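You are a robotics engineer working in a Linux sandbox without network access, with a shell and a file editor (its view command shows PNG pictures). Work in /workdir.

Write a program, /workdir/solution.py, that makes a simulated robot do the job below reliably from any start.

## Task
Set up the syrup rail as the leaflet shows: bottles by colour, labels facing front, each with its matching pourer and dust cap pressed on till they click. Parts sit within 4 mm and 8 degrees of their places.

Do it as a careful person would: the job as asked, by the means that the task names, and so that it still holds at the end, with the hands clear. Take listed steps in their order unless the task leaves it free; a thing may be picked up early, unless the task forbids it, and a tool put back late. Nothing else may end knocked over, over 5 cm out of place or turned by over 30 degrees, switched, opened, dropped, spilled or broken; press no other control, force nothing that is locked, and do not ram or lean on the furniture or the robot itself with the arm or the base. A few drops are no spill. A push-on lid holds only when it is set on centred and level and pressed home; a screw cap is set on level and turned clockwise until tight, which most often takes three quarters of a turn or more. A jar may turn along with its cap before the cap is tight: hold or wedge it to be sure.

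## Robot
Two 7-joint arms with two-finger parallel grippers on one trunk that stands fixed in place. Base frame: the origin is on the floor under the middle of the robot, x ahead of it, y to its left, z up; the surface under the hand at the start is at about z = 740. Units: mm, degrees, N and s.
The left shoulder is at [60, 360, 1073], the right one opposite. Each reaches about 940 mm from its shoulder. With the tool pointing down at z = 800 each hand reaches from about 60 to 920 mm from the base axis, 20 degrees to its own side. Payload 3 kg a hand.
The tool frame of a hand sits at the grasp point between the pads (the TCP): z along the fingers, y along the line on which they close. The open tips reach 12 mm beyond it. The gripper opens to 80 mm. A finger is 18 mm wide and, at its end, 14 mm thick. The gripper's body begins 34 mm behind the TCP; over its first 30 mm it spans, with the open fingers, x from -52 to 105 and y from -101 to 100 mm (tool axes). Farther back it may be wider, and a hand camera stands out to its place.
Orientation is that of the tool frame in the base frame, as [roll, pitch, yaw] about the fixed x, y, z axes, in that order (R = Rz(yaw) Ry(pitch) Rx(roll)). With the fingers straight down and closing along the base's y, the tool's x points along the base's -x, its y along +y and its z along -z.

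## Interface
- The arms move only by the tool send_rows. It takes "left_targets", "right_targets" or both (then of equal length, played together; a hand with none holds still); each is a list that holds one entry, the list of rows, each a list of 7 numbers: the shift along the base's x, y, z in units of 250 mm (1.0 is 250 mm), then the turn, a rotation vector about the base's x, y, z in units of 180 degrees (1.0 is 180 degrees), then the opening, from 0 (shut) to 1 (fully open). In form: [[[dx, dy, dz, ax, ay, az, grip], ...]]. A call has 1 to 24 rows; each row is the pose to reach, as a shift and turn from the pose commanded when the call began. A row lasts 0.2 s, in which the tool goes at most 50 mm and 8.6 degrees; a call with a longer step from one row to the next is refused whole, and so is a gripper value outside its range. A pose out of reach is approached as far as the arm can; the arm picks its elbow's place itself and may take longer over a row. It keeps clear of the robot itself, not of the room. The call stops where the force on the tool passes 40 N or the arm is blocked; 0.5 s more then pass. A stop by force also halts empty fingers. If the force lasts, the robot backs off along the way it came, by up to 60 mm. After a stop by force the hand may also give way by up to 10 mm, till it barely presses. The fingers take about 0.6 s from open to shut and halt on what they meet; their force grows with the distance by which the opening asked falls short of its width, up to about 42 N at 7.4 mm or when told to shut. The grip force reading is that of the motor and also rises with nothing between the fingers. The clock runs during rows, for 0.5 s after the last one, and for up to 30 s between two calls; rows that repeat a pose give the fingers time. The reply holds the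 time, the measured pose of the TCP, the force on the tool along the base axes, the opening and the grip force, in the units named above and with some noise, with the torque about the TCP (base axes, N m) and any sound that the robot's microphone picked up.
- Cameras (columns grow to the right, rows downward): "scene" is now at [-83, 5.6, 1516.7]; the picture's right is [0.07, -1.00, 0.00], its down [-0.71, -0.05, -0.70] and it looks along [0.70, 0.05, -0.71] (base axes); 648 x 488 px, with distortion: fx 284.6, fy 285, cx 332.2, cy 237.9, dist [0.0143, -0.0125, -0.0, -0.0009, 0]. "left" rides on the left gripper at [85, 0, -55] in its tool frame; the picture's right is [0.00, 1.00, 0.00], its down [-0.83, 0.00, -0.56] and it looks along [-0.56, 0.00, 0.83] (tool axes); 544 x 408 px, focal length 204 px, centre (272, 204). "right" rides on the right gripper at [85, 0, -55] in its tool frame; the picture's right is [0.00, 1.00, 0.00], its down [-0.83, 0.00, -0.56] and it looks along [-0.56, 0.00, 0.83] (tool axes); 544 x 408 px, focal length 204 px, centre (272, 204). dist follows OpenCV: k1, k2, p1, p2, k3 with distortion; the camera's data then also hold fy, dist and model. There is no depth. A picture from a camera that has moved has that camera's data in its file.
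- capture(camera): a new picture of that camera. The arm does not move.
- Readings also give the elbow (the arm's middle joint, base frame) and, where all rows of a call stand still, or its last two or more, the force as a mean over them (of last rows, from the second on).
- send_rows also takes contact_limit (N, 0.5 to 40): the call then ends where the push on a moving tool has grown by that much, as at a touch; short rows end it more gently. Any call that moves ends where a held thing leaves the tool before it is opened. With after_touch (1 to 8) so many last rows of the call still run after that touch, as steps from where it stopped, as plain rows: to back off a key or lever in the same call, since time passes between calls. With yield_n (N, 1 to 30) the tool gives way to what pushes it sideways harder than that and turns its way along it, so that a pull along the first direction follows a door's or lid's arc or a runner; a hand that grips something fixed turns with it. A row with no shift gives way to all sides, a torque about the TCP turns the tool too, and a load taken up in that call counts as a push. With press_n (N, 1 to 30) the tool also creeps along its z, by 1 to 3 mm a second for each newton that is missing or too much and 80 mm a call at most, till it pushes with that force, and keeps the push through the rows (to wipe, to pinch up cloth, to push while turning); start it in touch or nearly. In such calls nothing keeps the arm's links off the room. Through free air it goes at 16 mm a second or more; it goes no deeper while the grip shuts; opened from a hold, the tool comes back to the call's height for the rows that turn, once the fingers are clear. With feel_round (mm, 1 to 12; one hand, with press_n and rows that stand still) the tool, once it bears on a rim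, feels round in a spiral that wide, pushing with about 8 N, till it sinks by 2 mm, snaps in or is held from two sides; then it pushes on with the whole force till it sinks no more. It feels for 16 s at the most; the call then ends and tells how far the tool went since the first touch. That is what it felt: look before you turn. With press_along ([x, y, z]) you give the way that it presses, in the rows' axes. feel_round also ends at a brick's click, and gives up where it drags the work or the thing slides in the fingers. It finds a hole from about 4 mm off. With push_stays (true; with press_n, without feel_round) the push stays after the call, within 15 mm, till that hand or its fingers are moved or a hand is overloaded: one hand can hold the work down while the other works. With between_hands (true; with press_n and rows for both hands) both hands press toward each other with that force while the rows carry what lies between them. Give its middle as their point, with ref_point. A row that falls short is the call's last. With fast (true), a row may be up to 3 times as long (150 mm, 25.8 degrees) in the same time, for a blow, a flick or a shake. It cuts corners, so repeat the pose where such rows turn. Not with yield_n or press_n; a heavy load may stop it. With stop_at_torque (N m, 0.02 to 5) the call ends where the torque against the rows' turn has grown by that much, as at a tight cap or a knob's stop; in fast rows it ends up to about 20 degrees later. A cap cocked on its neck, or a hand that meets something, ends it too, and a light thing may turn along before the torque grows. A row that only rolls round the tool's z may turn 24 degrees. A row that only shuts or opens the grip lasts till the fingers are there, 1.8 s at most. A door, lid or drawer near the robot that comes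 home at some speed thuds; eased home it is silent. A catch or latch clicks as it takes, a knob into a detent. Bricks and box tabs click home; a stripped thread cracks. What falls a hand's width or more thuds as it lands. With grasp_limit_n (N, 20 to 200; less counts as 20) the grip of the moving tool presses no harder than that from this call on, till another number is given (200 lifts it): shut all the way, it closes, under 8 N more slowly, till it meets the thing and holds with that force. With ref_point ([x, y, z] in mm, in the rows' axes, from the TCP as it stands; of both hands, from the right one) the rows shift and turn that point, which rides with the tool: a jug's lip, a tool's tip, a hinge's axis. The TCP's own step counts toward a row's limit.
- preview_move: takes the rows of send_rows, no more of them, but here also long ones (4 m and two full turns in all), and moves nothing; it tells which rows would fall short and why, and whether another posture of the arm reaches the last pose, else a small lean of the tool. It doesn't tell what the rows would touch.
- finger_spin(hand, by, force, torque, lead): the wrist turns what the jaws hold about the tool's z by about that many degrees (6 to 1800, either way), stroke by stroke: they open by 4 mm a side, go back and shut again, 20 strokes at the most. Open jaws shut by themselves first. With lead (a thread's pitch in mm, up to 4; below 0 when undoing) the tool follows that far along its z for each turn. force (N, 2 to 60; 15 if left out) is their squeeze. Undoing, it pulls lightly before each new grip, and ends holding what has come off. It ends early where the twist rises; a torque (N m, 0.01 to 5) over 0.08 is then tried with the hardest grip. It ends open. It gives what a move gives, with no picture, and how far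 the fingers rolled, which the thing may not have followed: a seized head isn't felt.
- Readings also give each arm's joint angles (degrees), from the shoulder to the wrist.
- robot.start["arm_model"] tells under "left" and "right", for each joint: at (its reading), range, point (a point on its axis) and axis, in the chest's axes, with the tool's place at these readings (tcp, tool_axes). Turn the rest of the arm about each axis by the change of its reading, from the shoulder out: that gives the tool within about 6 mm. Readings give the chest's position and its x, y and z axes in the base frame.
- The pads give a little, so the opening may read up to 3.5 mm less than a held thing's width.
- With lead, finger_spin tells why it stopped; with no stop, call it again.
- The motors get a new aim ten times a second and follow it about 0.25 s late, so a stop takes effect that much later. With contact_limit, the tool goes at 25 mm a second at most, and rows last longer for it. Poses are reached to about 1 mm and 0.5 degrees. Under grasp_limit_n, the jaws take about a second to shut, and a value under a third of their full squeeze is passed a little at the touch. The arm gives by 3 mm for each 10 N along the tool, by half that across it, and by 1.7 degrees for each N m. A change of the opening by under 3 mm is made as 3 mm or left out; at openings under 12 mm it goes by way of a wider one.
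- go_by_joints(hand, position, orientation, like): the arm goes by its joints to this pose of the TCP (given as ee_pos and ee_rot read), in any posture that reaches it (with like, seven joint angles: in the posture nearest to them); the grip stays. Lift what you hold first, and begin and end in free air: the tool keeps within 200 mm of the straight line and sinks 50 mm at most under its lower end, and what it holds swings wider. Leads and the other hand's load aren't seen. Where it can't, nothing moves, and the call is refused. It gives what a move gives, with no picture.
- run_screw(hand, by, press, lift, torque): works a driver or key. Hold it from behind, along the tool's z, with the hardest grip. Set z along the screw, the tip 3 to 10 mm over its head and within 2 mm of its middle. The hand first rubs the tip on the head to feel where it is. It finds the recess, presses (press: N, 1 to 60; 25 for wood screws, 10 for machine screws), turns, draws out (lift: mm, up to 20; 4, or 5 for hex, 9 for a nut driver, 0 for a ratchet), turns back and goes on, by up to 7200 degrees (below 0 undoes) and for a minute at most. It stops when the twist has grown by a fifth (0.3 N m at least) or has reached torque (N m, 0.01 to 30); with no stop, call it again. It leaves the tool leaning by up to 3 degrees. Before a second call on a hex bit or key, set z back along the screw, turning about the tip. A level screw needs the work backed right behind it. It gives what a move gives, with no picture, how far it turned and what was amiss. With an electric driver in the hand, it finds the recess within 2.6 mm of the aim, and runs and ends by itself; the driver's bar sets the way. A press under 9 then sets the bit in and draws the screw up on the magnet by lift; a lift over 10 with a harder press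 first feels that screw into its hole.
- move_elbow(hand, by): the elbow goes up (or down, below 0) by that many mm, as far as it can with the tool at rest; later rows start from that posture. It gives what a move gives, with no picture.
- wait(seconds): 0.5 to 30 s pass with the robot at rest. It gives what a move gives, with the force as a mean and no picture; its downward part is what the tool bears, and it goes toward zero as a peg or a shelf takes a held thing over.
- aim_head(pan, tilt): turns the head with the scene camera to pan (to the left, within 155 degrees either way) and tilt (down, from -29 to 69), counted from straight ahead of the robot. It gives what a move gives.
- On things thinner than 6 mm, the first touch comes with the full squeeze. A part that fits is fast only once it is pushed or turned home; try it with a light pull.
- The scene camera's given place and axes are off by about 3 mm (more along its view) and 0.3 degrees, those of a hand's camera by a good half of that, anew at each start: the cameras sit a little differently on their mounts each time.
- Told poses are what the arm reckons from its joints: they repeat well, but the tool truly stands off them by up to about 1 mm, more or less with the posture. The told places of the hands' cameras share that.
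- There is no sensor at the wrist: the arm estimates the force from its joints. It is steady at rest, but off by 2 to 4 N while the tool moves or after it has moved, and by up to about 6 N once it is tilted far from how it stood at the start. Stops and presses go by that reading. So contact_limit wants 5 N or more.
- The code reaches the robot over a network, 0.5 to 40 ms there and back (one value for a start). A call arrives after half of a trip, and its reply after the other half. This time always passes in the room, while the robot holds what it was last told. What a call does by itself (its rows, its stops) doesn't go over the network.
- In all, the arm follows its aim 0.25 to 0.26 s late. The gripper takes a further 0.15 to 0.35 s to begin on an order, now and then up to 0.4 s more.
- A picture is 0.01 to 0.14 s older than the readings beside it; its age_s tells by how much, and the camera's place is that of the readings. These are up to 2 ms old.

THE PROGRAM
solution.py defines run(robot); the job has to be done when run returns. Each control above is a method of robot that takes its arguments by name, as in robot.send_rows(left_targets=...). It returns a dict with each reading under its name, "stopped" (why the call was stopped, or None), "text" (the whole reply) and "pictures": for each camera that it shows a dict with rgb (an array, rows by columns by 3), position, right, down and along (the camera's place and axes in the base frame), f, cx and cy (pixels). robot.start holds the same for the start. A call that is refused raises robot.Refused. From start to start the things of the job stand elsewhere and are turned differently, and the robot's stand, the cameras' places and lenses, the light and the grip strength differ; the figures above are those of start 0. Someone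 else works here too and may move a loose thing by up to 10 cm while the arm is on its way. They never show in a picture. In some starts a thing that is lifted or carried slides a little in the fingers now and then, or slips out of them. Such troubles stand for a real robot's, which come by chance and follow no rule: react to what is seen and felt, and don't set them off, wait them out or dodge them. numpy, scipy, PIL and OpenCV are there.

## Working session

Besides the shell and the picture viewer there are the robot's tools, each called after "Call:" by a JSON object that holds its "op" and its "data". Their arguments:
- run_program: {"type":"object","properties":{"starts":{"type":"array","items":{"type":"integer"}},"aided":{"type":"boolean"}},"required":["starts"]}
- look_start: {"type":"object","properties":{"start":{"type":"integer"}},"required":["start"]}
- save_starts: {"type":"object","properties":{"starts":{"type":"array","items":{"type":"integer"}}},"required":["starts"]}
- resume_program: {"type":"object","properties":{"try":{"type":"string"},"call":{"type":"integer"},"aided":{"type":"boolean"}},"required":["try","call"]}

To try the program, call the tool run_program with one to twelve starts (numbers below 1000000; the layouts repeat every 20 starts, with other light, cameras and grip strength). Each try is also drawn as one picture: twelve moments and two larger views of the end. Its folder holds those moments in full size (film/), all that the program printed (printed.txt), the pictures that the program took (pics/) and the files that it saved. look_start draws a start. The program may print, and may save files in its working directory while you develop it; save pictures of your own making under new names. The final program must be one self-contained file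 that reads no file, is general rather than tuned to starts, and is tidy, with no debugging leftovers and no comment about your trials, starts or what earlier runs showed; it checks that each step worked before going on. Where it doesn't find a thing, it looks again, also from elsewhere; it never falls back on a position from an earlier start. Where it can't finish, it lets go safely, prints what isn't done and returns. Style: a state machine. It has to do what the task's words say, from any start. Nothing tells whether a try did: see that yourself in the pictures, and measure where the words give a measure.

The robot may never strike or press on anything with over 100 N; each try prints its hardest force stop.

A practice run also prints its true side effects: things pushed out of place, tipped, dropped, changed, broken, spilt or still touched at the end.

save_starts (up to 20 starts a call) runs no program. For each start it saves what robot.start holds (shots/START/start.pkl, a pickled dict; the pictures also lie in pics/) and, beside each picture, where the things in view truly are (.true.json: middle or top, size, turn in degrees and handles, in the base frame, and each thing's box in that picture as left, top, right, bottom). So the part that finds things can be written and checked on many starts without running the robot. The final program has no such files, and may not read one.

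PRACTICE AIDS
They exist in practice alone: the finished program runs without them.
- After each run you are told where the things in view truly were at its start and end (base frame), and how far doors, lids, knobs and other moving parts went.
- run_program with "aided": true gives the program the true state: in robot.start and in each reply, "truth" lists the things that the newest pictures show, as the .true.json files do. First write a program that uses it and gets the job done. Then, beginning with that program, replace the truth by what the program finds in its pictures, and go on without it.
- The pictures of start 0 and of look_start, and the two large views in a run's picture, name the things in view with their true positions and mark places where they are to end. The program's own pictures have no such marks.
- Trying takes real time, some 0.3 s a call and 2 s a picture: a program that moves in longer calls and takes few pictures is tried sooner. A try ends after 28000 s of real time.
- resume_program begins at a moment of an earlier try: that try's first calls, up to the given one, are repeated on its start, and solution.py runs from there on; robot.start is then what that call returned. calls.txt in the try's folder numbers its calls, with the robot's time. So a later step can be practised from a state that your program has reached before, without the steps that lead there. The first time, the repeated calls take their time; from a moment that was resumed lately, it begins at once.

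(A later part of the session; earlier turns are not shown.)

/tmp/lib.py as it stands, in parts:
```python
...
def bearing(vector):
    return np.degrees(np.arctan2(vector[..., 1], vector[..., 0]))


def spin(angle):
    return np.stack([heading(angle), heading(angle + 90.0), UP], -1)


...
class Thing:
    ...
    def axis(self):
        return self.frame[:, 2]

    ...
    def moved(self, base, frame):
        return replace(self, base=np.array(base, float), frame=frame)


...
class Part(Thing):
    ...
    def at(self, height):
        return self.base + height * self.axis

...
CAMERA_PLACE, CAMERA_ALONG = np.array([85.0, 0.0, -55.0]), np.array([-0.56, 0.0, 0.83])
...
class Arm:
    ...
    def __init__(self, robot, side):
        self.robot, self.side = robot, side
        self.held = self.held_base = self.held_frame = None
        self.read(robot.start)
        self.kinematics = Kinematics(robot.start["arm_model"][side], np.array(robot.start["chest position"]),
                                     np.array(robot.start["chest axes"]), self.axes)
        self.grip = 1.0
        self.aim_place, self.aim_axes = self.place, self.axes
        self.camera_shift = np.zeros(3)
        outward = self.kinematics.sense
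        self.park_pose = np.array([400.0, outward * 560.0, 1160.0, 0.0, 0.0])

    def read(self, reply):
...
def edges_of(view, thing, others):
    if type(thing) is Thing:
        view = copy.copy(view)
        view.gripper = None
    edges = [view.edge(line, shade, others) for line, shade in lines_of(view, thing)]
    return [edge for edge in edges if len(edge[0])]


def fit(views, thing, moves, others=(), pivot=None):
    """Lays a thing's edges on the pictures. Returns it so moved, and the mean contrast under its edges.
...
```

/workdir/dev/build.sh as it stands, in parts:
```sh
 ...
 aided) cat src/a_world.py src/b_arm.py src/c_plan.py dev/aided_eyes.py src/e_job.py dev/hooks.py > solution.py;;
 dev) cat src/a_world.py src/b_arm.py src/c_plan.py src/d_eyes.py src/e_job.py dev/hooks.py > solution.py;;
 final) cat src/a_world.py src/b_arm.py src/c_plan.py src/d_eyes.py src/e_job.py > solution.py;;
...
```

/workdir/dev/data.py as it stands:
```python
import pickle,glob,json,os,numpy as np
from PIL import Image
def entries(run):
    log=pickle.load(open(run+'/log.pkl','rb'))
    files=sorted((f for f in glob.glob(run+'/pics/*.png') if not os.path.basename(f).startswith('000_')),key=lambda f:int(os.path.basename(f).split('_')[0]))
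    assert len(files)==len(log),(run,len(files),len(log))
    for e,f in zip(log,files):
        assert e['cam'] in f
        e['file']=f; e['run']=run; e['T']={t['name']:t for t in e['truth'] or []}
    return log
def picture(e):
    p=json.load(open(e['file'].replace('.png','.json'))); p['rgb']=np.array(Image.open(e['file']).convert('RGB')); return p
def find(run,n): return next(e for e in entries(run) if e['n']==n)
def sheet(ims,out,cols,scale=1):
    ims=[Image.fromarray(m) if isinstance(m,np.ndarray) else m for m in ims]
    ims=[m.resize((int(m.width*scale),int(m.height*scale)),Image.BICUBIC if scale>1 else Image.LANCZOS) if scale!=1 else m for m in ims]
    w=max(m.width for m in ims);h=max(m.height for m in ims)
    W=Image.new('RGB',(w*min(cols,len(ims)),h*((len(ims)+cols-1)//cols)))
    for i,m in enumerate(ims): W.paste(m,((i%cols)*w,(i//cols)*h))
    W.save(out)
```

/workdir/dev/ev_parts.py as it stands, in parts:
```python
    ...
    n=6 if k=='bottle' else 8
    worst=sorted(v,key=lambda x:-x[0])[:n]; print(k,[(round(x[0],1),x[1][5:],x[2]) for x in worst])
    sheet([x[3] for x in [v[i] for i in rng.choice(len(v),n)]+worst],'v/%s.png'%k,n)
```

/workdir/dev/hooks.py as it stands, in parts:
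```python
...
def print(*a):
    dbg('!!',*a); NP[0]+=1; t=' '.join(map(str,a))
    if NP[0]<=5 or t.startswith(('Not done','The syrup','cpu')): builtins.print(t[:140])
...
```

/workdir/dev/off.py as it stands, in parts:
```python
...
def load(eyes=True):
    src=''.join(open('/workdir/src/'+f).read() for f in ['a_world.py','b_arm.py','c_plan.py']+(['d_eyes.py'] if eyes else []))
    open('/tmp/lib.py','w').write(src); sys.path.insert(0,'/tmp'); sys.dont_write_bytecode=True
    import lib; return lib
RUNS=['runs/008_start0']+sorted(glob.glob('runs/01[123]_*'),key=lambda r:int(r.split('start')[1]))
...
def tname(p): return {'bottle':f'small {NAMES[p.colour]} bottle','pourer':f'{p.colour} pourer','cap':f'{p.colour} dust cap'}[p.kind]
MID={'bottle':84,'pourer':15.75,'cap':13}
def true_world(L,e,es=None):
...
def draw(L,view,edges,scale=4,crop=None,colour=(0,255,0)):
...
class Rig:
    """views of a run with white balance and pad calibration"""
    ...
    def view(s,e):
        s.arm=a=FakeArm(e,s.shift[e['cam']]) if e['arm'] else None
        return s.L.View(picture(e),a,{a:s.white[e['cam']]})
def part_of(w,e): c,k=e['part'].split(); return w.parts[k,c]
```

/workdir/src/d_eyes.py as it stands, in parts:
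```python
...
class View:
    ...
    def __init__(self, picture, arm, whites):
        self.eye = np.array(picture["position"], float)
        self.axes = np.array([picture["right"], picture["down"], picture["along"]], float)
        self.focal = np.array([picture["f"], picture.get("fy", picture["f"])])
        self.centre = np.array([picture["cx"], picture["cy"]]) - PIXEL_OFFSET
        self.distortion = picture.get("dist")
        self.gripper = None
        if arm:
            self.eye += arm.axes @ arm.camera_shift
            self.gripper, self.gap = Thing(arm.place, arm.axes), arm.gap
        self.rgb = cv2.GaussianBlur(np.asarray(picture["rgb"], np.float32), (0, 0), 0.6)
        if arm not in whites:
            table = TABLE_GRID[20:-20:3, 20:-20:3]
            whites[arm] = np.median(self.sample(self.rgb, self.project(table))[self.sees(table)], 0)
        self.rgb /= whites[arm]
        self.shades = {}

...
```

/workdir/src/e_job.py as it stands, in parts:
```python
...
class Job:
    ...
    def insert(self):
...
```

View /workdir/v/a.png

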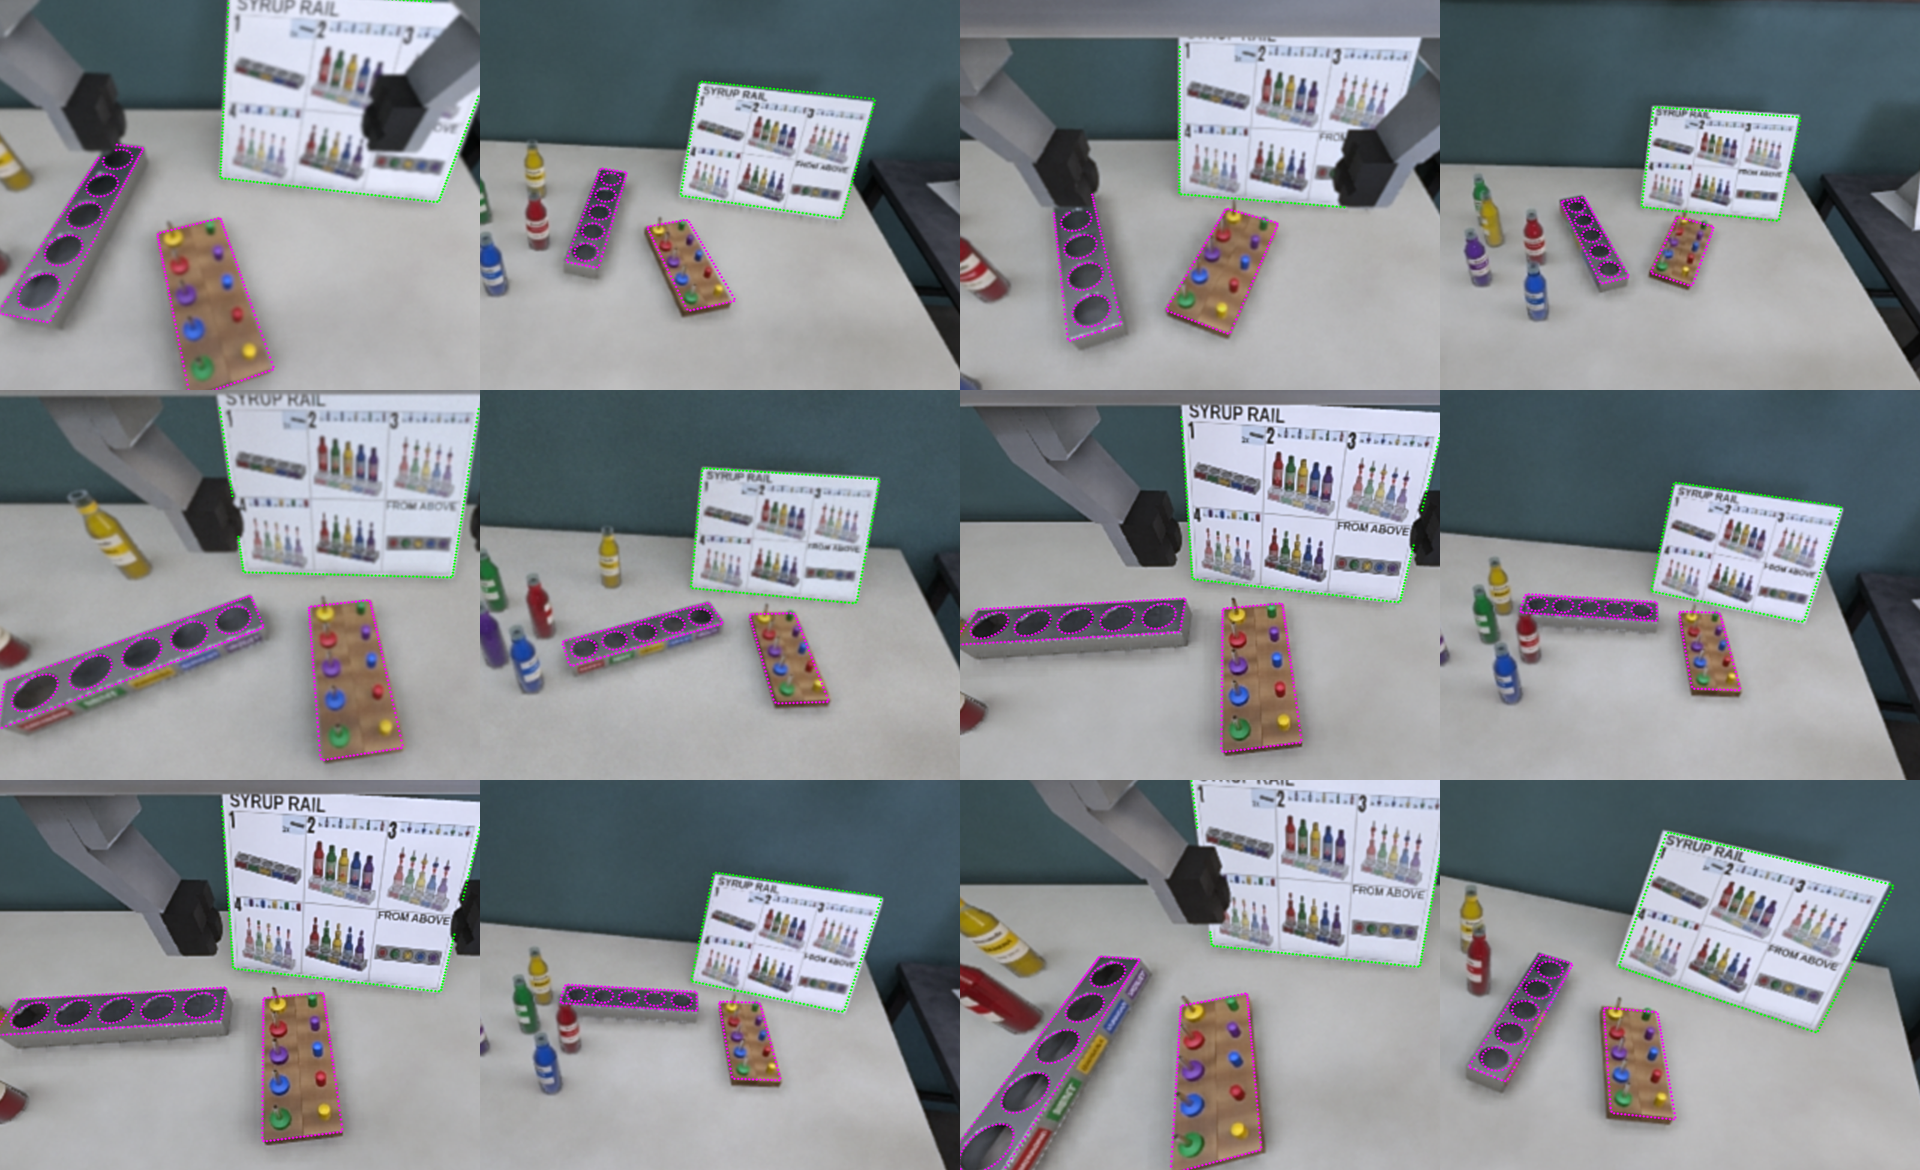

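```bash
cd /workdir; cat > /tmp/a.py <<'E'
import sys,time; sys.path.insert(0,'dev')
from off import *
for r in RUNS[1:8]:
    for cam in ('left','right'):
        d=np.array([e['arm']['axes'].T@(np.array(json.load(open(e['file'].replace('.png','.json')))['position'])-e['arm']['place']) for e in entries(r) if e['cam']==cam])
        print(r,cam,d.mean(0),d.std(0),abs(d-d.mean(0)).max(0))
E
python3 /tmp/a.py
cat > dev/ev_hand.py <<'E'
import sys,time; sys.path.insert(0,'dev')
from off import *
L=load(); R={}; ims=[]
for r in RUNS[::int(sys.argv[1]) if len(sys.argv)>1 else 1]:
    rig=Rig(L,r)
    for e in rig.es:
        if not(e['arm'] and e['arm']['held']): continue
        w=true_world(L,e,rig.es); p=part_of(w,e)
        if tname(p) not in e['T']: continue
        v=rig.view(e); a=rig.arm; x,y,z=a.axes.T; O=np.zeros(3)
        prior=p.moved(a.place+a.axes@e['arm']['held'][1],a.axes@e['arm']['held'][2]); t=time.time()
        near,s1=L.fit([v],prior,[(*2*x,*O),(*1.5*y,*O)])
        far,s2=L.fit([v],prior.moved(prior.base-9*L.UP,prior.frame),[(*12*x,*O),(*-17*L.UP,*O),(*O,*5*y)][:3 if p.kind=='bottle' else 2],pivot=a.place)
        mid=MID[p.kind]; F=L.spin(L.bearing(y)-90)
        err=lambda q:(F.T@(q.at(mid)-p.at(mid)))
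        tilt=np.degrees(far.axis@F[:,0])
        R.setdefault(p.kind,[]).append([*err(prior),*err(near)[:2],*err(far)[[0,2]],tilt,s1,s2,time.time()-t])
        if np.linalg.norm(err(prior))>2 or s2>1.12*s1 or np.linalg.norm(err(far))>3.5:
            print(r[5:],e['n'],p,'prior',err(prior),'far',err(far),'tilt %.1f/%d s %.2f %.2f'%(tilt,e['T'][tname(p)]['tilt'],s1,s2))
            ims.append(draw(L,v,L.edges_of(v,far,()),2,(240,380)))
for k,a in R.items():
    a=np.array(a); a=a[np.linalg.norm(a[:,:3],axis=1)<2]
    print(k,len(a),'prior xyz, near xy, far xz tilt, s1 s2 t'); print(' med',np.median(a,0)); print(' sd ',a.std(0)); print(' min',a.min(0)); print(' max',a.max(0),'ratio',np.percentile(a[:,9]/a[:,8],[50,95,100]))
sheet(ims[:24],'v/a.png',8)
E
time python3 dev/ev_hand.py
```

```text
runs/011_start1 left [ 84.71   0.11 -54.89] [0.81 0.66 0.23] [1.46 1.17 0.6 ]
runs/011_start1 right [ 85.21  -0.08 -54.65] [0.33 0.47 0.18] [0.68 0.92 0.48]
runs/011_start2 left [ 84.79   0.3  -54.94] [0.5  0.36 0.17] [1.17 0.68 0.36]
runs/011_start2 right [ 85.12  -0.38 -54.79] [0.22 0.16 0.14] [0.58 0.54 0.39]
runs/011_start3 left [ 84.79  -0.2  -54.94] [0.85 0.58 0.18] [1.58 1.21 0.55]
runs/011_start3 right [ 85.07   0.02 -54.71] [0.56 0.24 0.24] [0.97 0.59 0.57]
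runs/012_start3 left [ 84.78  -0.2  -54.94] [0.83 0.56 0.14] [1.51 1.18 0.34]
runs/012_start3 right [ 85.54   0.21 -54.65] [0.13 0.15 0.12] [0.28 0.26 0.25]
runs/011_start4 left [ 84.37  -0.52 -54.96] [0.39 0.53 0.14] [1.12 1.91 0.35]
runs/011_start4 right [ 85.51   0.08 -54.74] [0.16 0.48 0.1 ] [0.22 0.63 0.14]
runs/011_start5 left [ 85.25   0.07 -54.97] [0.55 0.59 0.19] [1.06 1.13 0.49]
runs/011_start5 right [ 84.86   0.2  -54.72] [0.23 0.24 0.16] [0.65 0.9  0.42]
runs/011_start6 left [ 84.61   0.55 -54.98] [0.57 0.62 0.15] [1.68 1.47 0.33]
runs/011_start6 right [ 84.97  -0.36 -54.61] [0.24 0.47 0.13] [0.49 1.08 0.34]
008_start0 30 red bottle prior [-0.22 -0.67  0.1 ] far [  3.6   -0.67 -13.92] tilt 1.6/0 s 0.35 0.36
008_start0 33 red bottle prior [ 0.2   0.45 -0.3 ] far [  4.28   0.46 -28.5 ] tilt 5.1/0 s 0.36 0.34
008_start0 56 green bottle prior [0.2  0.21 0.3 ] far [ 2.63  0.21 -5.71] tilt 0.9/0 s 0.36 0.31
008_start0 59 green bottle prior [ 0.06  0.11 -0.2 ] far [  2.07   0.11 -10.32] tilt 2.9/0 s 0.41 0.32
008_start0 136 purple bottle prior [ 0.67 -0.42 -0.2 ] far [  4.38  -0.42 -11.31] tilt 5.4/0 s 0.45 0.35
008_start0 156 red pourer prior [ 0.81 -0.12 -0.55] far [  9.02  -0.14 -31.17] tilt -0.0/0 s 0.34 0.24
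008_start0 159 red pourer prior [-0.3   0.48 -0.45] far [ 0.06  0.48 -5.27] tilt 0.1/0 s 0.39 0.36
008_start0 176 green pourer prior [-0.14  0.33  0.25] far [  4.49   0.33 -10.46] tilt 0.0/0 s 0.43 0.31
008_start0 179 green pourer prior [-0.01  0.17 -0.15] far [  7.56   0.17 -19.15] tilt -0.1/0 s 0.44 0.28
008_start0 237 purple pourer prior [-0.35 -0.64  0.35] far [ 1.92 -0.64 -3.45] tilt -0.0/0 s 0.49 0.41
011_start1 29 red bottle prior [0.7 0.6 0.2] far [  5.27   0.6  -16.09] tilt -1.7/0 s 0.28 0.29
011_start1 32 red bottle prior [-0.73  0.1   3.8 ] far [  3.46   0.1  -18.54] tilt -1.6/0 s 0.21 0.30
011_start1 55 green bottle prior [ 0.3  0.6 -0.3] far [  1.63   0.6  -11.16] tilt 1.5/0 s 0.30 0.27
011_start1 58 green bottle prior [-0.44  0.2  -0.5 ] far [  2.66   0.21 -28.25] tilt 5.4/0 s 0.33 0.29
011_start1 137 purple bottle prior [-0.66  0.36  1.6 ] far [ 1.94  0.36 -6.49] tilt 2.0/0 s 0.35 0.32
011_start1 158 green pourer prior [0.75 0.3  0.25] far [  4.35   0.3  -18.66] tilt -0.1/0 s 0.30 0.27
011_start1 161 green pourer prior [-0.15 -0.23 -0.25] far [  3.17  -0.24 -18.78] tilt 0.0/0 s 0.34 0.29
011_start1 181 red pourer prior [-0.2   0.32 -0.55] far [ 1.71  0.32 -6.09] tilt -0.0/0 s 0.37 0.31
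011_start1 184 red pourer prior [-0.32 -0.28  0.75] far [ 3.49 -0.28 -9.5 ] tilt 0.0/0 s 0.40 0.30
011_start1 227 yellow pourer prior [ 0.27 -0.1  -0.05] far [ 10.21  -0.1  -22.88] tilt -0.0/0 s 0.41 0.29
011_start1 230 yellow pourer prior [-0.32 -0.1  -0.35] far [ 2.98 -0.1  -7.57] tilt -0.1/0 s 0.45 0.33
011_start1 319 green cap prior [0.98 0.42 0.1 ] far [ 10.08   0.42 -13.69] tilt -0.0/0 s 0.24 0.19
011_start1 382 purple cap prior [ 0.78 -0.25  1.  ] far [ 0.78 -0.25 -1.05] tilt -0.0/0 s 0.36 0.44
011_start2 84 yellow bottle prior [ 0.17  0.22 -0.1 ] far [ 0.9   0.22 -4.76] tilt 0.7/0 s 0.33 0.29
011_start2 153 purple pourer prior [ 0.85 -0.9  -0.25] far [ 2.39 -0.9  -5.04] tilt 0.0/0 s 0.40 0.29
011_start3 41 red bottle prior [ 1.62  0.18 -0.6 ] far [ 7.68  0.18 -0.14] tilt -6.7/0 s 0.26 0.28
011_start3 64 green bottle prior [-0.21  0.22 -0.5 ] far [ 3.33  0.22 -7.98] tilt 2.0/0 s 0.30 0.28
011_start3 90 yellow bottle prior [-0.11 -0.14  0.2 ] far [ 1.65 -0.14 -3.34] tilt 0.5/0 s 0.32 0.29
011_start3 120 blue bottle prior [-0.9   0.25  0.1 ] far [ 1.73  0.25 -5.8 ] tilt 1.9/0 s 0.41 0.34
011_start3 147 purple bottle prior [-1.13  0.24 -0.5 ] far [ 0.28  0.24 -4.33] tilt 1.2/0 s 0.35 0.30
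011_start3 196 green pourer prior [-0.22  0.52 -0.45] far [ 1.32  0.52 -3.67] tilt -0.0/0 s 0.52 0.53
011_start3 259 blue pourer prior [-1.03  0.64 -0.55] far [ 11.25   0.64 -65.09] tilt 0.1/0 s 0.37 0.46
011_start3 262 blue pourer prior [ 0.36 -0.59  0.51] far [  7.59  -0.6  -52.77] tilt -0.2/0 s 0.14 0.31
011_start3 367 green cap prior [ 0.41 -0.02 -0.7 ] far [ 1.63 -0.02 -2.96] tilt 0.5/1 s 0.31 0.36
012_start3 41 red bottle prior [ 1.59  0.54 -1.3 ] far [ 7.59  0.53 -0.75] tilt -7.0/0 s 0.26 0.28
012_start3 65 green bottle prior [-0.28  0.52 -0.2 ] far [ 2.92  0.52 -8.03] tilt 2.0/0 s 0.30 0.29
012_start3 68 green bottle prior [-1.84  0.64 -0.5 ] far [-2.21  0.64 -0.4 ] tilt -0.2/0 s 0.27 0.27
012_start3 90 yellow bottle prior [-0.1  -0.31 -0.6 ] far [ 1.92 -0.31 -4.  ] tilt 1.0/0 s 0.32 0.28
012_start3 120 blue bottle prior [-1.49  0.06 -0.8 ] far [ 1.23  0.06 -6.37] tilt 1.8/0 s 0.42 0.34
012_start3 146 purple bottle prior [-0.33 -0.39 -0.2 ] far [ 1.58 -0.4  -4.25] tilt 0.9/0 s 0.37 0.32
011_start4 57 blue bottle prior [-0.32 -0.47 -0.1 ] far [  3.58  -0.47 -10.92] tilt 1.4/0 s 0.40 0.34
011_start4 107 green bottle prior [ 0.08 -0.25  0.6 ] far [ 4.11 -0.25 -7.27] tilt 2.5/0 s 0.31 0.27
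011_start4 134 red bottle prior [ 0.75 -0.56 -0.1 ] far [ 4.81 -0.56 -9.28] tilt 2.8/0 s 0.33 0.26
011_start4 257 purple cap prior [0.2  0.53 0.  ] far [ 3.47  0.53 -2.21] tilt 0.0/1 s 0.36 0.33
011_start4 317 green cap prior [-0.04  0.66 -0.2 ] far [ 2.25  0.66 -2.58] tilt -0.0/0 s 0.30 0.35
011_start5 36 purple bottle prior [-0.68 -0.33 -0.8 ] far [ 2.63 -0.34 -5.68] tilt 0.8/0 s 0.32 0.29
011_start5 87 green bottle prior [-0.19 -0.39 -0.2 ] far [ 3.42 -0.39 -4.86] tilt 1.1/0 s 0.28 0.23
011_start5 91 green bottle prior [-0.43  0.66 -0.1 ] far [-5.31  0.66 -1.1 ] tilt 3.0/0 s 0.27 0.25
011_start5 112 yellow bottle prior [ 0.1  -0.65  0.1 ] far [  8.83  -0.65 -15.87] tilt -4.7/0 s 0.27 0.24
011_start5 116 yellow bottle prior [ 0.69 -0.22  0.  ] far [ 4.68 -0.22  0.94] tilt -4.9/0 s 0.23 0.27
011_start5 132 yellow bottle prior [-0.33  0.24  0.4 ] far [6.26 0.24 2.36] tilt -6.8/0 s 0.25 0.25
011_start5 157 red bottle prior [ 0.33 -0.23  0.1 ] far [  7.74  -0.23 -10.95] tilt 3.4/0 s 0.28 0.23
011_start5 161 red bottle prior [ 1.03  0.56 -0.3 ] far [-4.    0.56 -1.19] tilt 2.4/0 s 0.27 0.27
011_start5 189 purple pourer prior [-0.45  0.57  0.55] far [ 1.2   0.57 -6.01] tilt 0.1/1 s 0.36 0.34
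011_start6 58 green bottle prior [-0.3 -0.1 -0. ] far [ 0.24 -0.1  -3.83] tilt 0.5/0 s 0.36 0.32
011_start6 81 yellow bottle prior [ 0.21 -0.    0.  ] far [ 1.69 -0.   -6.02] tilt 1.4/0 s 0.41 0.35
011_start6 106 blue bottle prior [-0.05 -0.04 -0.1 ] far [ 1.64 -0.04 -4.87] tilt 1.4/0 s 0.42 0.35
011_start6 131 purple bottle prior [-0.18  0.26  0.3 ] far [ 2.03  0.26 -4.65] tilt 1.0/0 s 0.37 0.35
011_start6 199 yellow pourer prior [0.35 0.54 0.25] far [ 1.25  0.54 -4.91] tilt 0.1/0 s 0.44 0.39
011_start6 286 green cap prior [-0.04  0.11 -0.2 ] far [ 1.79  0.11 -3.87] tilt -0.0/0 s 0.29 0.27
012_start7 32 yellow bottle prior [-0.01 -0.09 -0.3 ] far [  6.57  -0.1  -20.86] tilt 2.7/0 s 0.29 0.28
012_start7 35 yellow bottle prior [-0.02 -0.9  -0.4 ] far [  3.32  -0.9  -13.37] tilt 4.2/0 s 0.29 0.30
012_start7 85 green bottle prior [-0.2  -0.37  0.  ] far [ 2.28 -0.37 -4.69] tilt 2.6/0 s 0.34 0.30
012_start7 107 purple bottle prior [ 0.08 -0.59 -0.6 ] far [ 3.07 -0.59 -6.08] tilt 1.1/0 s 0.33 0.29
012_start7 111 purple bottle prior [ 0.59 -0.61  0.3 ] far [ 6.19 -0.61 -9.63] tilt 2.0/0 s 0.32 0.28
012_start7 242 red pourer prior [ 0.03 -0.65 -0.35] far [  4.45  -0.65 -10.74] tilt 0.2/0 s 0.53 0.41
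012_start8 29 blue bottle prior [-0.66  0.25 -0.5 ] far [3.83 0.25 0.3 ] tilt -4.1/0 s 0.30 0.30
012_start8 33 blue bottle prior [-0.94 -0.51 -0.4 ] far [ 4.1  -0.5  -3.37] tilt 1.6/0 s 0.35 0.30
012_start9 35 purple bottle prior [ 0.36 -0.16 -0.2 ] far [ 2.52 -0.16 -5.24] tilt 1.7/0 s 0.35 0.32
012_start9 239 green pourer prior [-0.52  0.22 -0.45] far [ 3.62  0.22 -5.72] tilt 0.1/0 s 0.37 0.30
012_start10 54 purple bottle prior [-0.36  0.    0.1 ] far [ 1.93  0.   -3.61] tilt 1.2/0 s 0.36 0.32
012_start10 58 purple bottle prior [0.37 0.11 0.7 ] far [ 3.24  0.11 -4.14] tilt 1.4/0 s 0.35 0.31
012_start10 132 red bottle prior [ 0.22  0.29 -0.2 ] far [ 2.25  0.29 -3.18] tilt 0.9/0 s 0.40 0.37
012_start10 154 blue pourer prior [ 0.14  0.14 -0.35] far [ 8.69  0.14 -9.33] tilt -0.0/0 s 0.44 0.34
012_start10 178 purple pourer prior [-0.26  0.24 -0.45] far [ 1.58  0.24 -5.85] tilt -0.1/0 s 0.51 0.38
012_start10 199 yellow pourer prior [ 0.54 -0.06 -0.15] far [ 14.08  -0.08 -30.46] tilt 0.3/0 s 0.49 0.33
012_start11 77 blue bottle prior [ 0.61  2.64 21.  ] far [ 2.05  2.64 -3.94] tilt 0.3/1 s 0.18 0.31
012_start11 80 blue bottle prior [-0.43 -1.34  0.21] far [ 2.36 -1.34 -6.13] tilt 0.4/1 s 0.36 0.31
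012_start11 130 green bottle prior [-0.24 -1.05  0.5 ] far [ 0.89 -1.05 -3.94] tilt 1.4/0 s 0.30 0.28
012_start11 340 green cap prior [ 0.25  0.04 -0.8 ] far [ 3.84  0.04 -4.59] tilt 0.0/1 s 0.31 0.21
012_start12 32 blue bottle prior [ 0.25  1.15 -0.2 ] far [ 1.14  1.15 -4.43] tilt 0.9/0 s 0.39 0.32
012_start12 58 purple bottle prior [ 0.23  0.46 -0.4 ] far [ 2.06  0.46 -5.4 ] tilt 1.4/0 s 0.34 0.28
012_start12 134 red bottle prior [ 0.18 -0.02  0.4 ] far [ 1.36 -0.02 -4.38] tilt 1.6/0 s 0.34 0.30
012_start12 176 purple pourer prior [ 0.59 -0.44 -0.05] far [ 7.23 -0.44 -9.88] tilt 0.1/0 s 0.49 0.33
012_start12 200 yellow pourer prior [ 0.2   0.08 -0.05] far [ 2.04  0.08 -6.91] tilt -0.1/0 s 0.51 0.40
012_start13 92 yellow bottle prior [ 0.51 -0.18 -0.1 ] far [ 4.28 -0.18 -9.57] tilt 1.5/0 s 0.34 0.27
012_start13 97 yellow bottle prior [ 0.94 -0.27  0.3 ] far [ 4.6  -0.27  1.29] tilt -4.6/0 s 0.31 0.31
012_start13 251 purple pourer prior [ 0.07  0.14 -0.75] far [ 2.57  0.14 -4.75] tilt 0.0/0 s 0.43 0.36
012_start13 274 red cap prior [ 8.19 -0.18  0.8 ] far [-0.02 -0.18 -0.58] tilt 0.1/1 s 0.54 0.53
013_start14 95 green bottle prior [ 0.23 -0.35 -0.2 ] far [ 1.04 -0.35 -3.78] tilt 1.5/0 s 0.32 0.30
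013_start14 149 purple bottle prior [-0.52  0.34  0.1 ] far [ 3.49  0.34 -6.47] tilt 0.6/0 s 0.31 0.28
013_start14 174 yellow pourer prior [-0.15 -0.36 -0.45] far [ 1.52 -0.36 -3.53] tilt 0.1/0 s 0.47 0.47
013_start14 217 green pourer prior [-0.54  0.45 -0.65] far [ 2.78  0.45 -5.36] tilt -0.2/0 s 0.45 0.45
013_start14 236 red pourer prior [ 0.19 -0.4  -0.55] far [ 1.77 -0.39 -6.49] tilt 0.0/0 s 0.28 0.29
013_start14 321 green cap prior [-0.09  0.56  0.  ] far [ 2.39  0.56 -3.18] tilt -0.0/0 s 0.27 0.24
013_start14 325 green cap prior [-0.1   0.65 -0.3 ] far [ 3.26  0.65 -4.77] tilt 0.3/0 s 0.21 0.28
013_start14 368 purple cap prior [-0.3 -0.2  0.2] far [ 0.76 -0.2  -1.54] tilt -0.0/0 s 0.28 0.33
013_start15 90 yellow bottle prior [-0.43 -0.33  0.  ] far [-1.78 -0.33 -4.84] tilt 4.6/0 s 0.27 0.24
013_start15 119 blue bottle prior [0.86 0.73 0.11] far [ 3.58  0.73 -4.24] tilt 0.9/0 s 0.36 0.30
013_start15 197 green pourer prior [-0.47 -0.21  2.75] far [-0.7  -0.21 -0.59] tilt -0.0/0 s 0.51 0.51
013_start15 265 purple pourer prior [-0.21 -0.14  0.35] far [ 4.34 -0.14 -4.01] tilt -0.0/0 s 0.42 0.31
013_start16 32 purple bottle prior [ 0.53 -0.63 -0.5 ] far [  7.04  -0.65 -27.64] tilt 2.9/0 s 0.31 0.29
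013_start16 35 purple bottle prior [0.32 0.22 0.6 ] far [  5.73   0.21 -28.35] tilt 4.6/0 s 0.33 0.32
013_start16 61 blue bottle prior [ 0.59  0.18 -0.2 ] far [ 2.39  0.18 -4.7 ] tilt 1.0/0 s 0.35 0.28
013_start16 197 purple pourer prior [-0.06 -0.01 -0.35] far [ 1.7  -0.01 -4.69] tilt 0.0/0 s 0.36 0.36
013_start16 202 purple pourer prior [-0.94 -0.56 -0.15] far [ 15.32  -0.56 -31.76] tilt 0.0/0 s 0.36 0.26
013_start16 305 purple cap prior [ 0.3 -0.2 -0.1] far [  8.42  -0.2  -12.55] tilt 0.1/1 s 0.35 0.24
013_start16 309 purple cap prior [ 0.66 -0.15  0.4 ] far [ 2.5  -0.15 -5.2 ] tilt 0.3/2 s 0.22 0.12
013_start16 370 green cap prior [-0.18  0.4  -0.2 ] far [ 0.87  0.4  -1.95] tilt -0.0/0 s 0.32 0.37
013_start17 35 purple bottle prior [-0.07 -0.57  0.1 ] far [ 3.14 -0.57 -4.93] tilt 0.7/0 s 0.32 0.27
013_start17 65 blue bottle prior [ 0.54  0.16 -0.3 ] far [ 5.04  0.16 -7.88] tilt 1.8/0 s 0.36 0.31
013_start17 120 green bottle prior [ 0.44 -0.56 -0.5 ] far [  5.17  -0.57 -11.61] tilt 1.9/0 s 0.37 0.27
013_start17 151 red bottle prior [-0.7 -0.1  0.6] far [ 2.86 -0.1  -3.79] tilt 0.8/0 s 0.35 0.32
013_start17 288 purple cap prior [-0.37 -0.06  0.  ] far [ 15.23  -0.08 -14.95] tilt -0.0/0 s 0.41 0.22
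013_start17 291 purple cap prior [-0.05 -0.   -0.2 ] far [ 15.66  -0.01 -14.56] tilt -0.1/0 s 0.41 0.19
013_start17 360 green cap prior [ 1.23 -0.55  0.1 ] far [ 2.82 -0.54 -2.89] tilt 0.0/0 s 0.24 0.27
013_start18 164 red pourer prior [ 0.17  0.03 -0.45] far [ 2.43  0.02 -6.62] tilt -0.0/0 s 0.37 0.30
013_start18 167 red pourer prior [-0.03 -0.17 -0.05] far [ 1.47 -0.17 -6.37] tilt 0.2/0 s 0.48 0.44
013_start19 64 yellow bottle prior [0.5  0.26 0.3 ] far [ 4.35  0.26 -9.34] tilt 1.8/0 s 0.35 0.29
013_start19 68 yellow bottle prior [ 0.24  0.22 -0.2 ] far [ 2.77  0.22 -6.06] tilt 1.1/0 s 0.35 0.29
013_start19 119 purple bottle prior [-0.41 -0.29 -0.6 ] far [ 1.31 -0.29 -5.16] tilt 0.7/0 s 0.35 0.29
013_start19 122 purple bottle prior [0.18 0.11 0.1 ] far [ 4.34  0.1  -9.38] tilt 1.5/0 s 0.34 0.27
013_start19 268 red pourer prior [ 0.   -0.2   0.05] far [ 1.78 -0.2  -4.96] tilt -0.0/0 s 0.32 0.31
013_start19 339 green cap prior [-1.03 -0.09 -0.3 ] far [ 2.02 -0.09 -3.04] tilt -0.1/0 s 0.29 0.33
013_start21 30 red bottle prior [ 0.79 -0.54 -0.2 ] far [  5.35  -0.54 -20.32] tilt -1.5/0 s 0.27 0.29
013_start21 33 red bottle prior [ 1.66 -0.24  4.8 ] far [  1.79  -0.24 -13.59] tilt 1.4/0 s 0.23 0.26
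013_start21 36 red bottle prior [-0.96  0.48 -0.9 ] far [  2.52   0.48 -28.3 ] tilt 2.9/0 s 0.27 0.25
013_start21 60 green bottle prior [-0.5  -0.06 -0.2 ] far [  4.56  -0.06 -11.07] tilt 1.5/0 s 0.30 0.25
013_start21 63 green bottle prior [-0.19 -0.21  0.4 ] far [  7.31  -0.21 -15.27] tilt 2.5/0 s 0.32 0.25
013_start21 144 purple bottle prior [ 0.5  -0.35 -0.3 ] far [  4.24  -0.35 -12.42] tilt 0.9/0 s 0.38 0.28
013_start21 165 green pourer prior [-0.19 -0.17 -0.35] far [  9.02  -0.16 -30.53] tilt -0.0/1 s 0.29 0.23
013_start21 168 green pourer prior [-0.29 -0.64 -0.35] far [  9.63  -0.63 -31.4 ] tilt 0.2/1 s 0.35 0.22
013_start21 213 red pourer prior [-0.82  0.5   0.05] far [  4.84   0.48 -30.44] tilt -0.0/0 s 0.30 0.24
013_start21 217 red pourer prior [-0.14 -0.21  0.45] far [  7.59  -0.24 -53.93] tilt 0.3/0 s 0.19 0.32
013_start21 286 purple pourer prior [ 0.81 -0.25  3.95] far [-0.71 -0.25 -0.79] tilt 0.4/1 s 0.40 0.49
013_start21 331 red cap prior [-0.03  0.15 -0.6 ] far [  8.33   0.13 -17.3 ] tilt -0.1/1 s 0.50 0.28
013_start23 32 red bottle prior [0.16 0.08 0.1 ] far [ 2.71  0.08 -5.23] tilt 1.6/0 s 0.33 0.30
013_start23 36 red bottle prior [ 1.16 -0.01  0.4 ] far [ 7.41 -0.01  0.62] tilt -4.9/0 s 0.29 0.27
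013_start23 89 yellow bottle prior [ 0.71  0.34 -0.3 ] far [7.62 0.34 0.52] tilt -5.7/0 s 0.27 0.29
013_start23 222 yellow pourer prior [ 0.84  0.05 -0.35] far [ 2.51  0.05 -6.68] tilt -0.3/0 s 0.50 0.40
013_start23 264 purple pourer prior [-0.16  0.78 -0.05] far [ 2.76  0.78 -3.74] tilt 0.1/0 s 0.44 0.37
013_start28 30 blue bottle prior [0.14 0.92 0.4 ] far [3.21 0.92 1.1 ] tilt -3.8/0 s 0.29 0.29
013_start28 35 blue bottle prior [ 0.61  0.33 -0.2 ] far [  4.63   0.33 -10.57] tilt 3.2/0 s 0.35 0.26
013_start28 119 green bottle prior [ 0.29  0.27 -0.19] far [ 1.71  0.27 -5.27] tilt 2.0/0 s 0.29 0.26
013_start28 260 red pourer prior [ 0.55  0.5  -0.35] far [  9.71   0.51 -59.08] tilt -0.2/0 s 0.32 0.28
013_start28 265 red pourer prior [-0.28  0.51 -0.25] far [  3.49   0.52 -41.5 ] tilt -0.2/0 s 0.28 0.37
013_start28 380 red cap prior [-0.57  0.35 -0.1 ] far [ 17.37   0.34 -17.17] tilt 0.0/0 s 0.41 0.21
013_start30 116 green bottle prior [ 0.15 -0.72 -0.3 ] far [ 3.06 -0.72 -6.04] tilt 1.7/0 s 0.30 0.28
013_start30 232 green pourer prior [ 0.11 -0.65 -0.25] far [ 2.49 -0.65 -4.57] tilt -0.0/0 s 0.45 0.34
013_start30 255 red pourer prior [-0.39  0.84 -0.45] far [ 3.89  0.84 -8.98] tilt 0.0/0 s 0.31 0.32
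013_start30 355 green cap prior [-0.   -0.05  0.3 ] far [ 0.5  -0.05 -2.74] tilt -0.2/0 s 0.30 0.37
bottle 252 prior xyz, near xy, far xz tilt, s1 s2 t
 med [-0.    0.01 -0.05 -0.82  0.17  0.07 -1.18 -0.05  0.35  0.33  0.21]
 sd  [0.56 0.45 0.36 0.84 0.85 2.28 5.34 1.62 0.05 0.05 0.04]
 min [ -1.49  -1.34  -0.9   -3.5   -2.41  -5.31 -28.5   -6.85   0.23   0.23   0.09]
 max [1.75 1.15 1.6  2.03 2.25 8.83 2.36 5.37 0.47 0.47 0.44] ratio [0.98 1.07 1.14]
pourer 228 prior xyz, near xy, far xz tilt, s1 s2 t
 med [-0.04  0.   -0.15 -0.76 -0.08  0.04 -1.04 -0.    0.46  0.44  0.02]
 sd  [0.44 0.37 0.32 0.7  0.69 2.66 9.55 0.13 0.08 0.08 0.  ]
 min [ -1.28  -1.2   -0.85  -3.3   -2.44  -2.67 -65.09  -0.5    0.14   0.22   0.01]
 max [ 1.03  0.85  0.75  1.35  2.59 15.32  2.27  0.4   0.61  0.6   0.02] ratio [0.98 1.03 2.28]
cap 196 prior xyz, near xy, far xz tilt, s1 s2 t
 med [-0.01 -0.   -0.1  -0.69 -0.05 -0.16 -0.48  0.    0.43  0.41  0.02]
 sd  [0.5  0.38 0.34 0.86 0.62 2.53 2.74 0.14 0.07 0.08 0.  ]
 min [ -1.34  -0.92  -0.8   -2.72  -1.81  -2.82 -17.3   -0.4    0.21   0.12   0.01]
 max [ 1.41  1.22  1.    2.62  2.41 17.37  2.07  0.5   0.57  0.56  0.02] ratio [0.99 1.08 1.37]
real	1m13.714s
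user	1m13.144s
sys	0m0.578s
```

View /workdir/v/a.png

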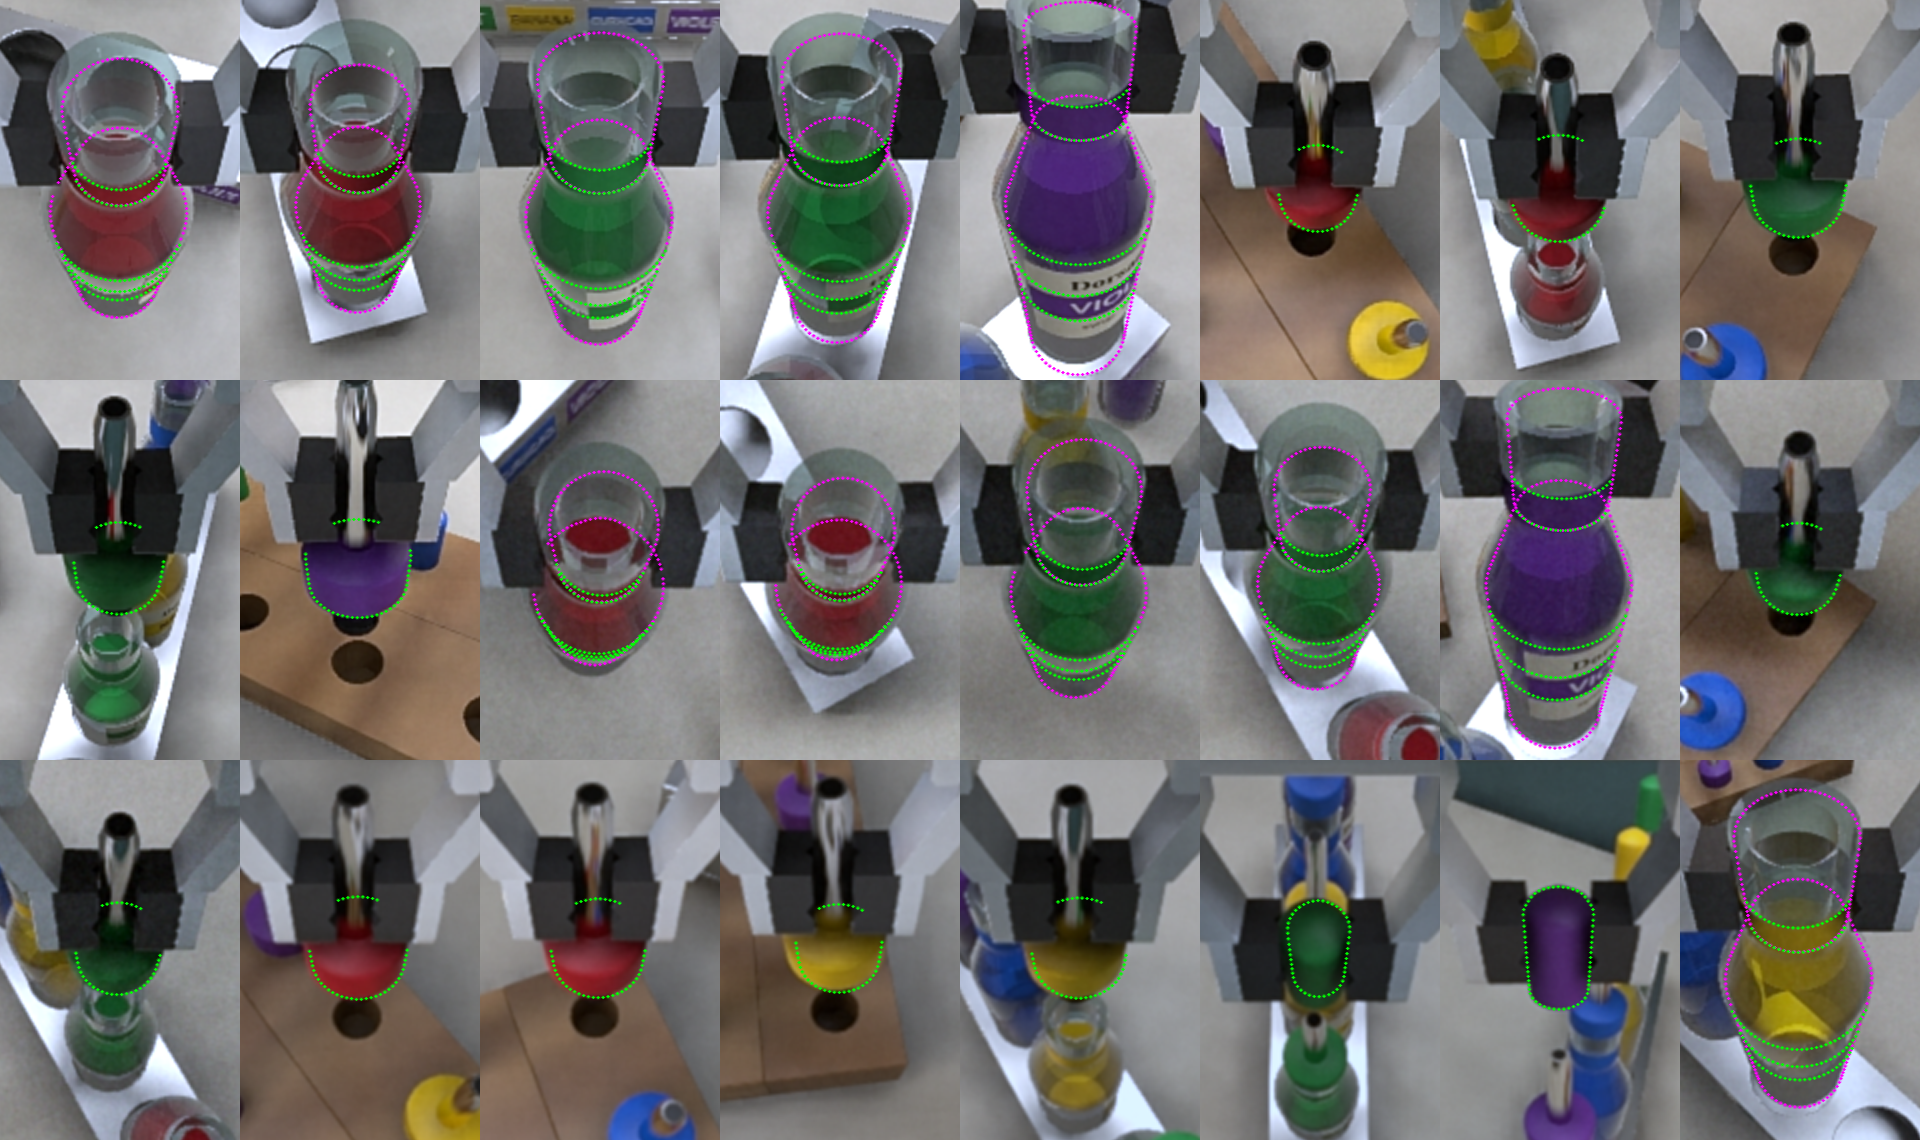

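```bash
cd /workdir; cat > /tmp/a.py <<'E'
import sys,time; sys.path.insert(0,'dev')
from off import *
from scipy.spatial.transform import Rotation as Ro
for e in [e for e in entries(RUNS[3]) if e['cam']=='left'][:26]:
    j=json.load(open(e['file'].replace('.png','.json'))); A=e['arm']['axes']
    C=np.array([j['right'],j['down'],j['along']]).T
    N=np.array([[0,1,0],[-0.8256,0,-0.5643],[-0.5643,0,0.8256]]).T
    print(e['n'],e['state'],e['arm']['place'].round(),'base-axes dev',np.array(j['position'])-e['arm']['place']-A@[85,0,-55],'rot',Ro.from_matrix(A.T@C@N.T).as_rotvec(degrees=True))
E
python3 /tmp/a.py
```

```text
2 survey [ 479.  230. 1130.] base-axes dev [ 0.3  -0.85 -0.1 ] rot [ 0.03  0.12 -0.02]
11 survey [752. 126. 979.] base-axes dev [-0.   -0.83  0.06] rot [ 0.04  0.18 -0.07]
14 survey [785. 200. 964.] base-axes dev [ 0.03 -0.9  -0.15] rot [-0.07  0.11 -0.03]
17 survey [ 590. -187.  931.] base-axes dev [ 0.15 -1.41  0.  ] rot [-0.    0.12 -0.06]
20 read_label [516. 280. 968.] base-axes dev [-0.08 -1.01 -0.25] rot [ 0.03  0.15 -0.07]
24 approach [569. 266. 952.] base-axes dev [-0.07 -0.84  0.15] rot [ 0.04  0.14 -0.07]
27 grasp [570. 266. 897.] base-axes dev [-0.37 -0.84 -0.05] rot [ 0.01  0.13 -0.07]
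30 grasp [569. 266. 952.] base-axes dev [-0.02 -1.03 -0.15] rot [-0.05  0.12  0.02]
32 recover [569. 266. 952.] base-axes dev [-0.22 -1.03 -0.25] rot [-0.05  0.12  0.02]
36 recover [570. 265. 997.] base-axes dev [-0.17 -0.94  0.05] rot [ 0.02  0.15 -0.07]
41 carry [736.   2. 958.] base-axes dev [-0.16 -1.21  0.  ] rot [ 0.05  0.14 -0.01]
47 verify [737.   3. 958.] base-axes dev [-0.12 -1.25  0.1 ] rot [ 0.06  0.13 -0.07]
50 verify [750.  55. 974.] base-axes dev [-0.13 -1.09  0.  ] rot [-0.    0.18 -0.06]
53 read_label [645. 436. 968.] base-axes dev [-0.07 -0.77  0.05] rot [-0.01  0.17  0.02]
58 approach [617. 388. 952.] base-axes dev [-0.17 -1.18  0.2 ] rot [ 0.03  0.1  -0.03]
61 grasp [617. 388. 897.] base-axes dev [ 0.03 -0.88 -0.1 ] rot [ 0.04  0.09 -0.02]
64 grasp [617. 388. 952.] base-axes dev [ 0.03 -0.88  0.  ] rot [ 0.04  0.1  -0.01]
67 carry [730.  72. 958.] base-axes dev [-0.01 -1.04 -0.15] rot [0.05 0.11 0.03]
74 verify [730.  72. 958.] base-axes dev [ 0.06 -1.   -0.1 ] rot [-0.    0.1  -0.02]
77 verify [745. 124. 974.] base-axes dev [-0.09 -0.76 -0.15] rot [-0.05  0.13 -0.01]
80 read_label [684. 416. 967.] base-axes dev [-0.25 -0.98 -0.35] rot [-0.06  0.14 -0.01]
84 approach [732. 388. 952.] base-axes dev [ 0.1  -1.04 -0.6 ] rot [-0.04  0.11 -0.01]
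87 grasp [732. 388. 897.] base-axes dev [ 0.18 -1.03 -0.15] rot [-0.03  0.2  -0.02]
90 grasp [732. 388. 951.] base-axes dev [-0.12 -1.33  0.15] rot [-0.01  0.19 -0.01]
94 carry [726. 141. 957.] base-axes dev [-0.01 -1.33  0.14] rot [-0.02  0.17 -0.07]
100 verify [726. 142. 958.] base-axes dev [-0.02 -1.13 -0.01] rot [ 0.04  0.11 -0.03]
```

```bash
cd /workdir; python3 - <<'E'
s=open('src/d_eyes.py').read()
s=s.replace("self.eye += arm.axes @ arm.camera_shift","self.eye = arm.place + arm.axes @ (CAMERA_PLACE + arm.camera_shift)")
open('src/d_eyes.py','w').write(s)
s=open('dev/ev_parts.py').read()
s=s.replace("print(k,[(round(x[0],1),x[1][5:],x[2]) for x in worst])","print(k,[(round(float(x[0]),1),x[1][5:],x[2]) for x in worst[:3]])")
open('dev/ev_parts.py','w').write(s)
E
python3 dev/ev_parts.py
cat > /tmp/a.py <<'E'
import sys,time; sys.path.insert(0,'dev')
from off import *
L=load()
a=np.array([v for r in RUNS for v in Rig(L,r).shift.values()]); print(a.mean(0),a.std(0))
E
python3 /tmp/a.py
```

```text
('bottle', 'approach') 127 median [-0.25 -0.07] sd [0.55 0.53] err95/max [1.41 2.21] support [0.22 0.24 0.32] t 0.05
('bottle', 'carry') 110 median [0.11 0.07] sd [0.99 0.76] err95/max [2.37 3.79] support [0.2  0.22 0.28] t 0.05
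('bottle', 'read_label') 123 median [-0.68  0.11] sd [0.73 0.48] err95/max [1.58 2.3 ] support [0.28 0.3  0.38] t 0.05
('bottle', 'verify') 244 median [-0.39  0.06] sd [0.71 0.61] err95/max [1.74 2.68] support [0.21 0.22 0.36] t 0.05
('cap', 'approach') 96 median [-0.2  -0.04] sd [0.66 0.45] err95/max [1.42 2.1 ] support [0.31 0.36 0.45] t 0.01
('cap', 'verify') 95 median [-0.49 -0.  ] sd [0.55 0.46] err95/max [1.26 1.53] support [0.29 0.33 0.52] t 0.01
('pourer', 'approach') 113 median [-0.31 -0.03] sd [0.57 0.42] err95/max [1.26 1.9 ] support [0.33 0.33 0.4 ] t 0.01
('pourer', 'carry') 95 median [-0.34 -0.02] sd [0.53 0.5 ] err95/max [1.21 1.97] support [0.43 0.44 0.52] t 0.01
('pourer', 'verify') 113 median [-0.49 -0.02] sd [0.56 0.42] err95/max [1.25 1.78] support [0.35 0.4  0.53] t 0.01
bottle [(3.8, '013_start15', 268), (3.2, '013_start15', 197), (3.0, '011_start3', 130)]
pourer [(1.8, '011_start3', 179), (1.8, '013_start15', 361), (1.7, '011_start3', 163)]
cap [(1.9, '013_start15', 327), (1.7, '011_start3', 353), (1.7, '013_start14', 332)]
[0.04 0.21 0.35] [1.49 1.08 1.71]
```

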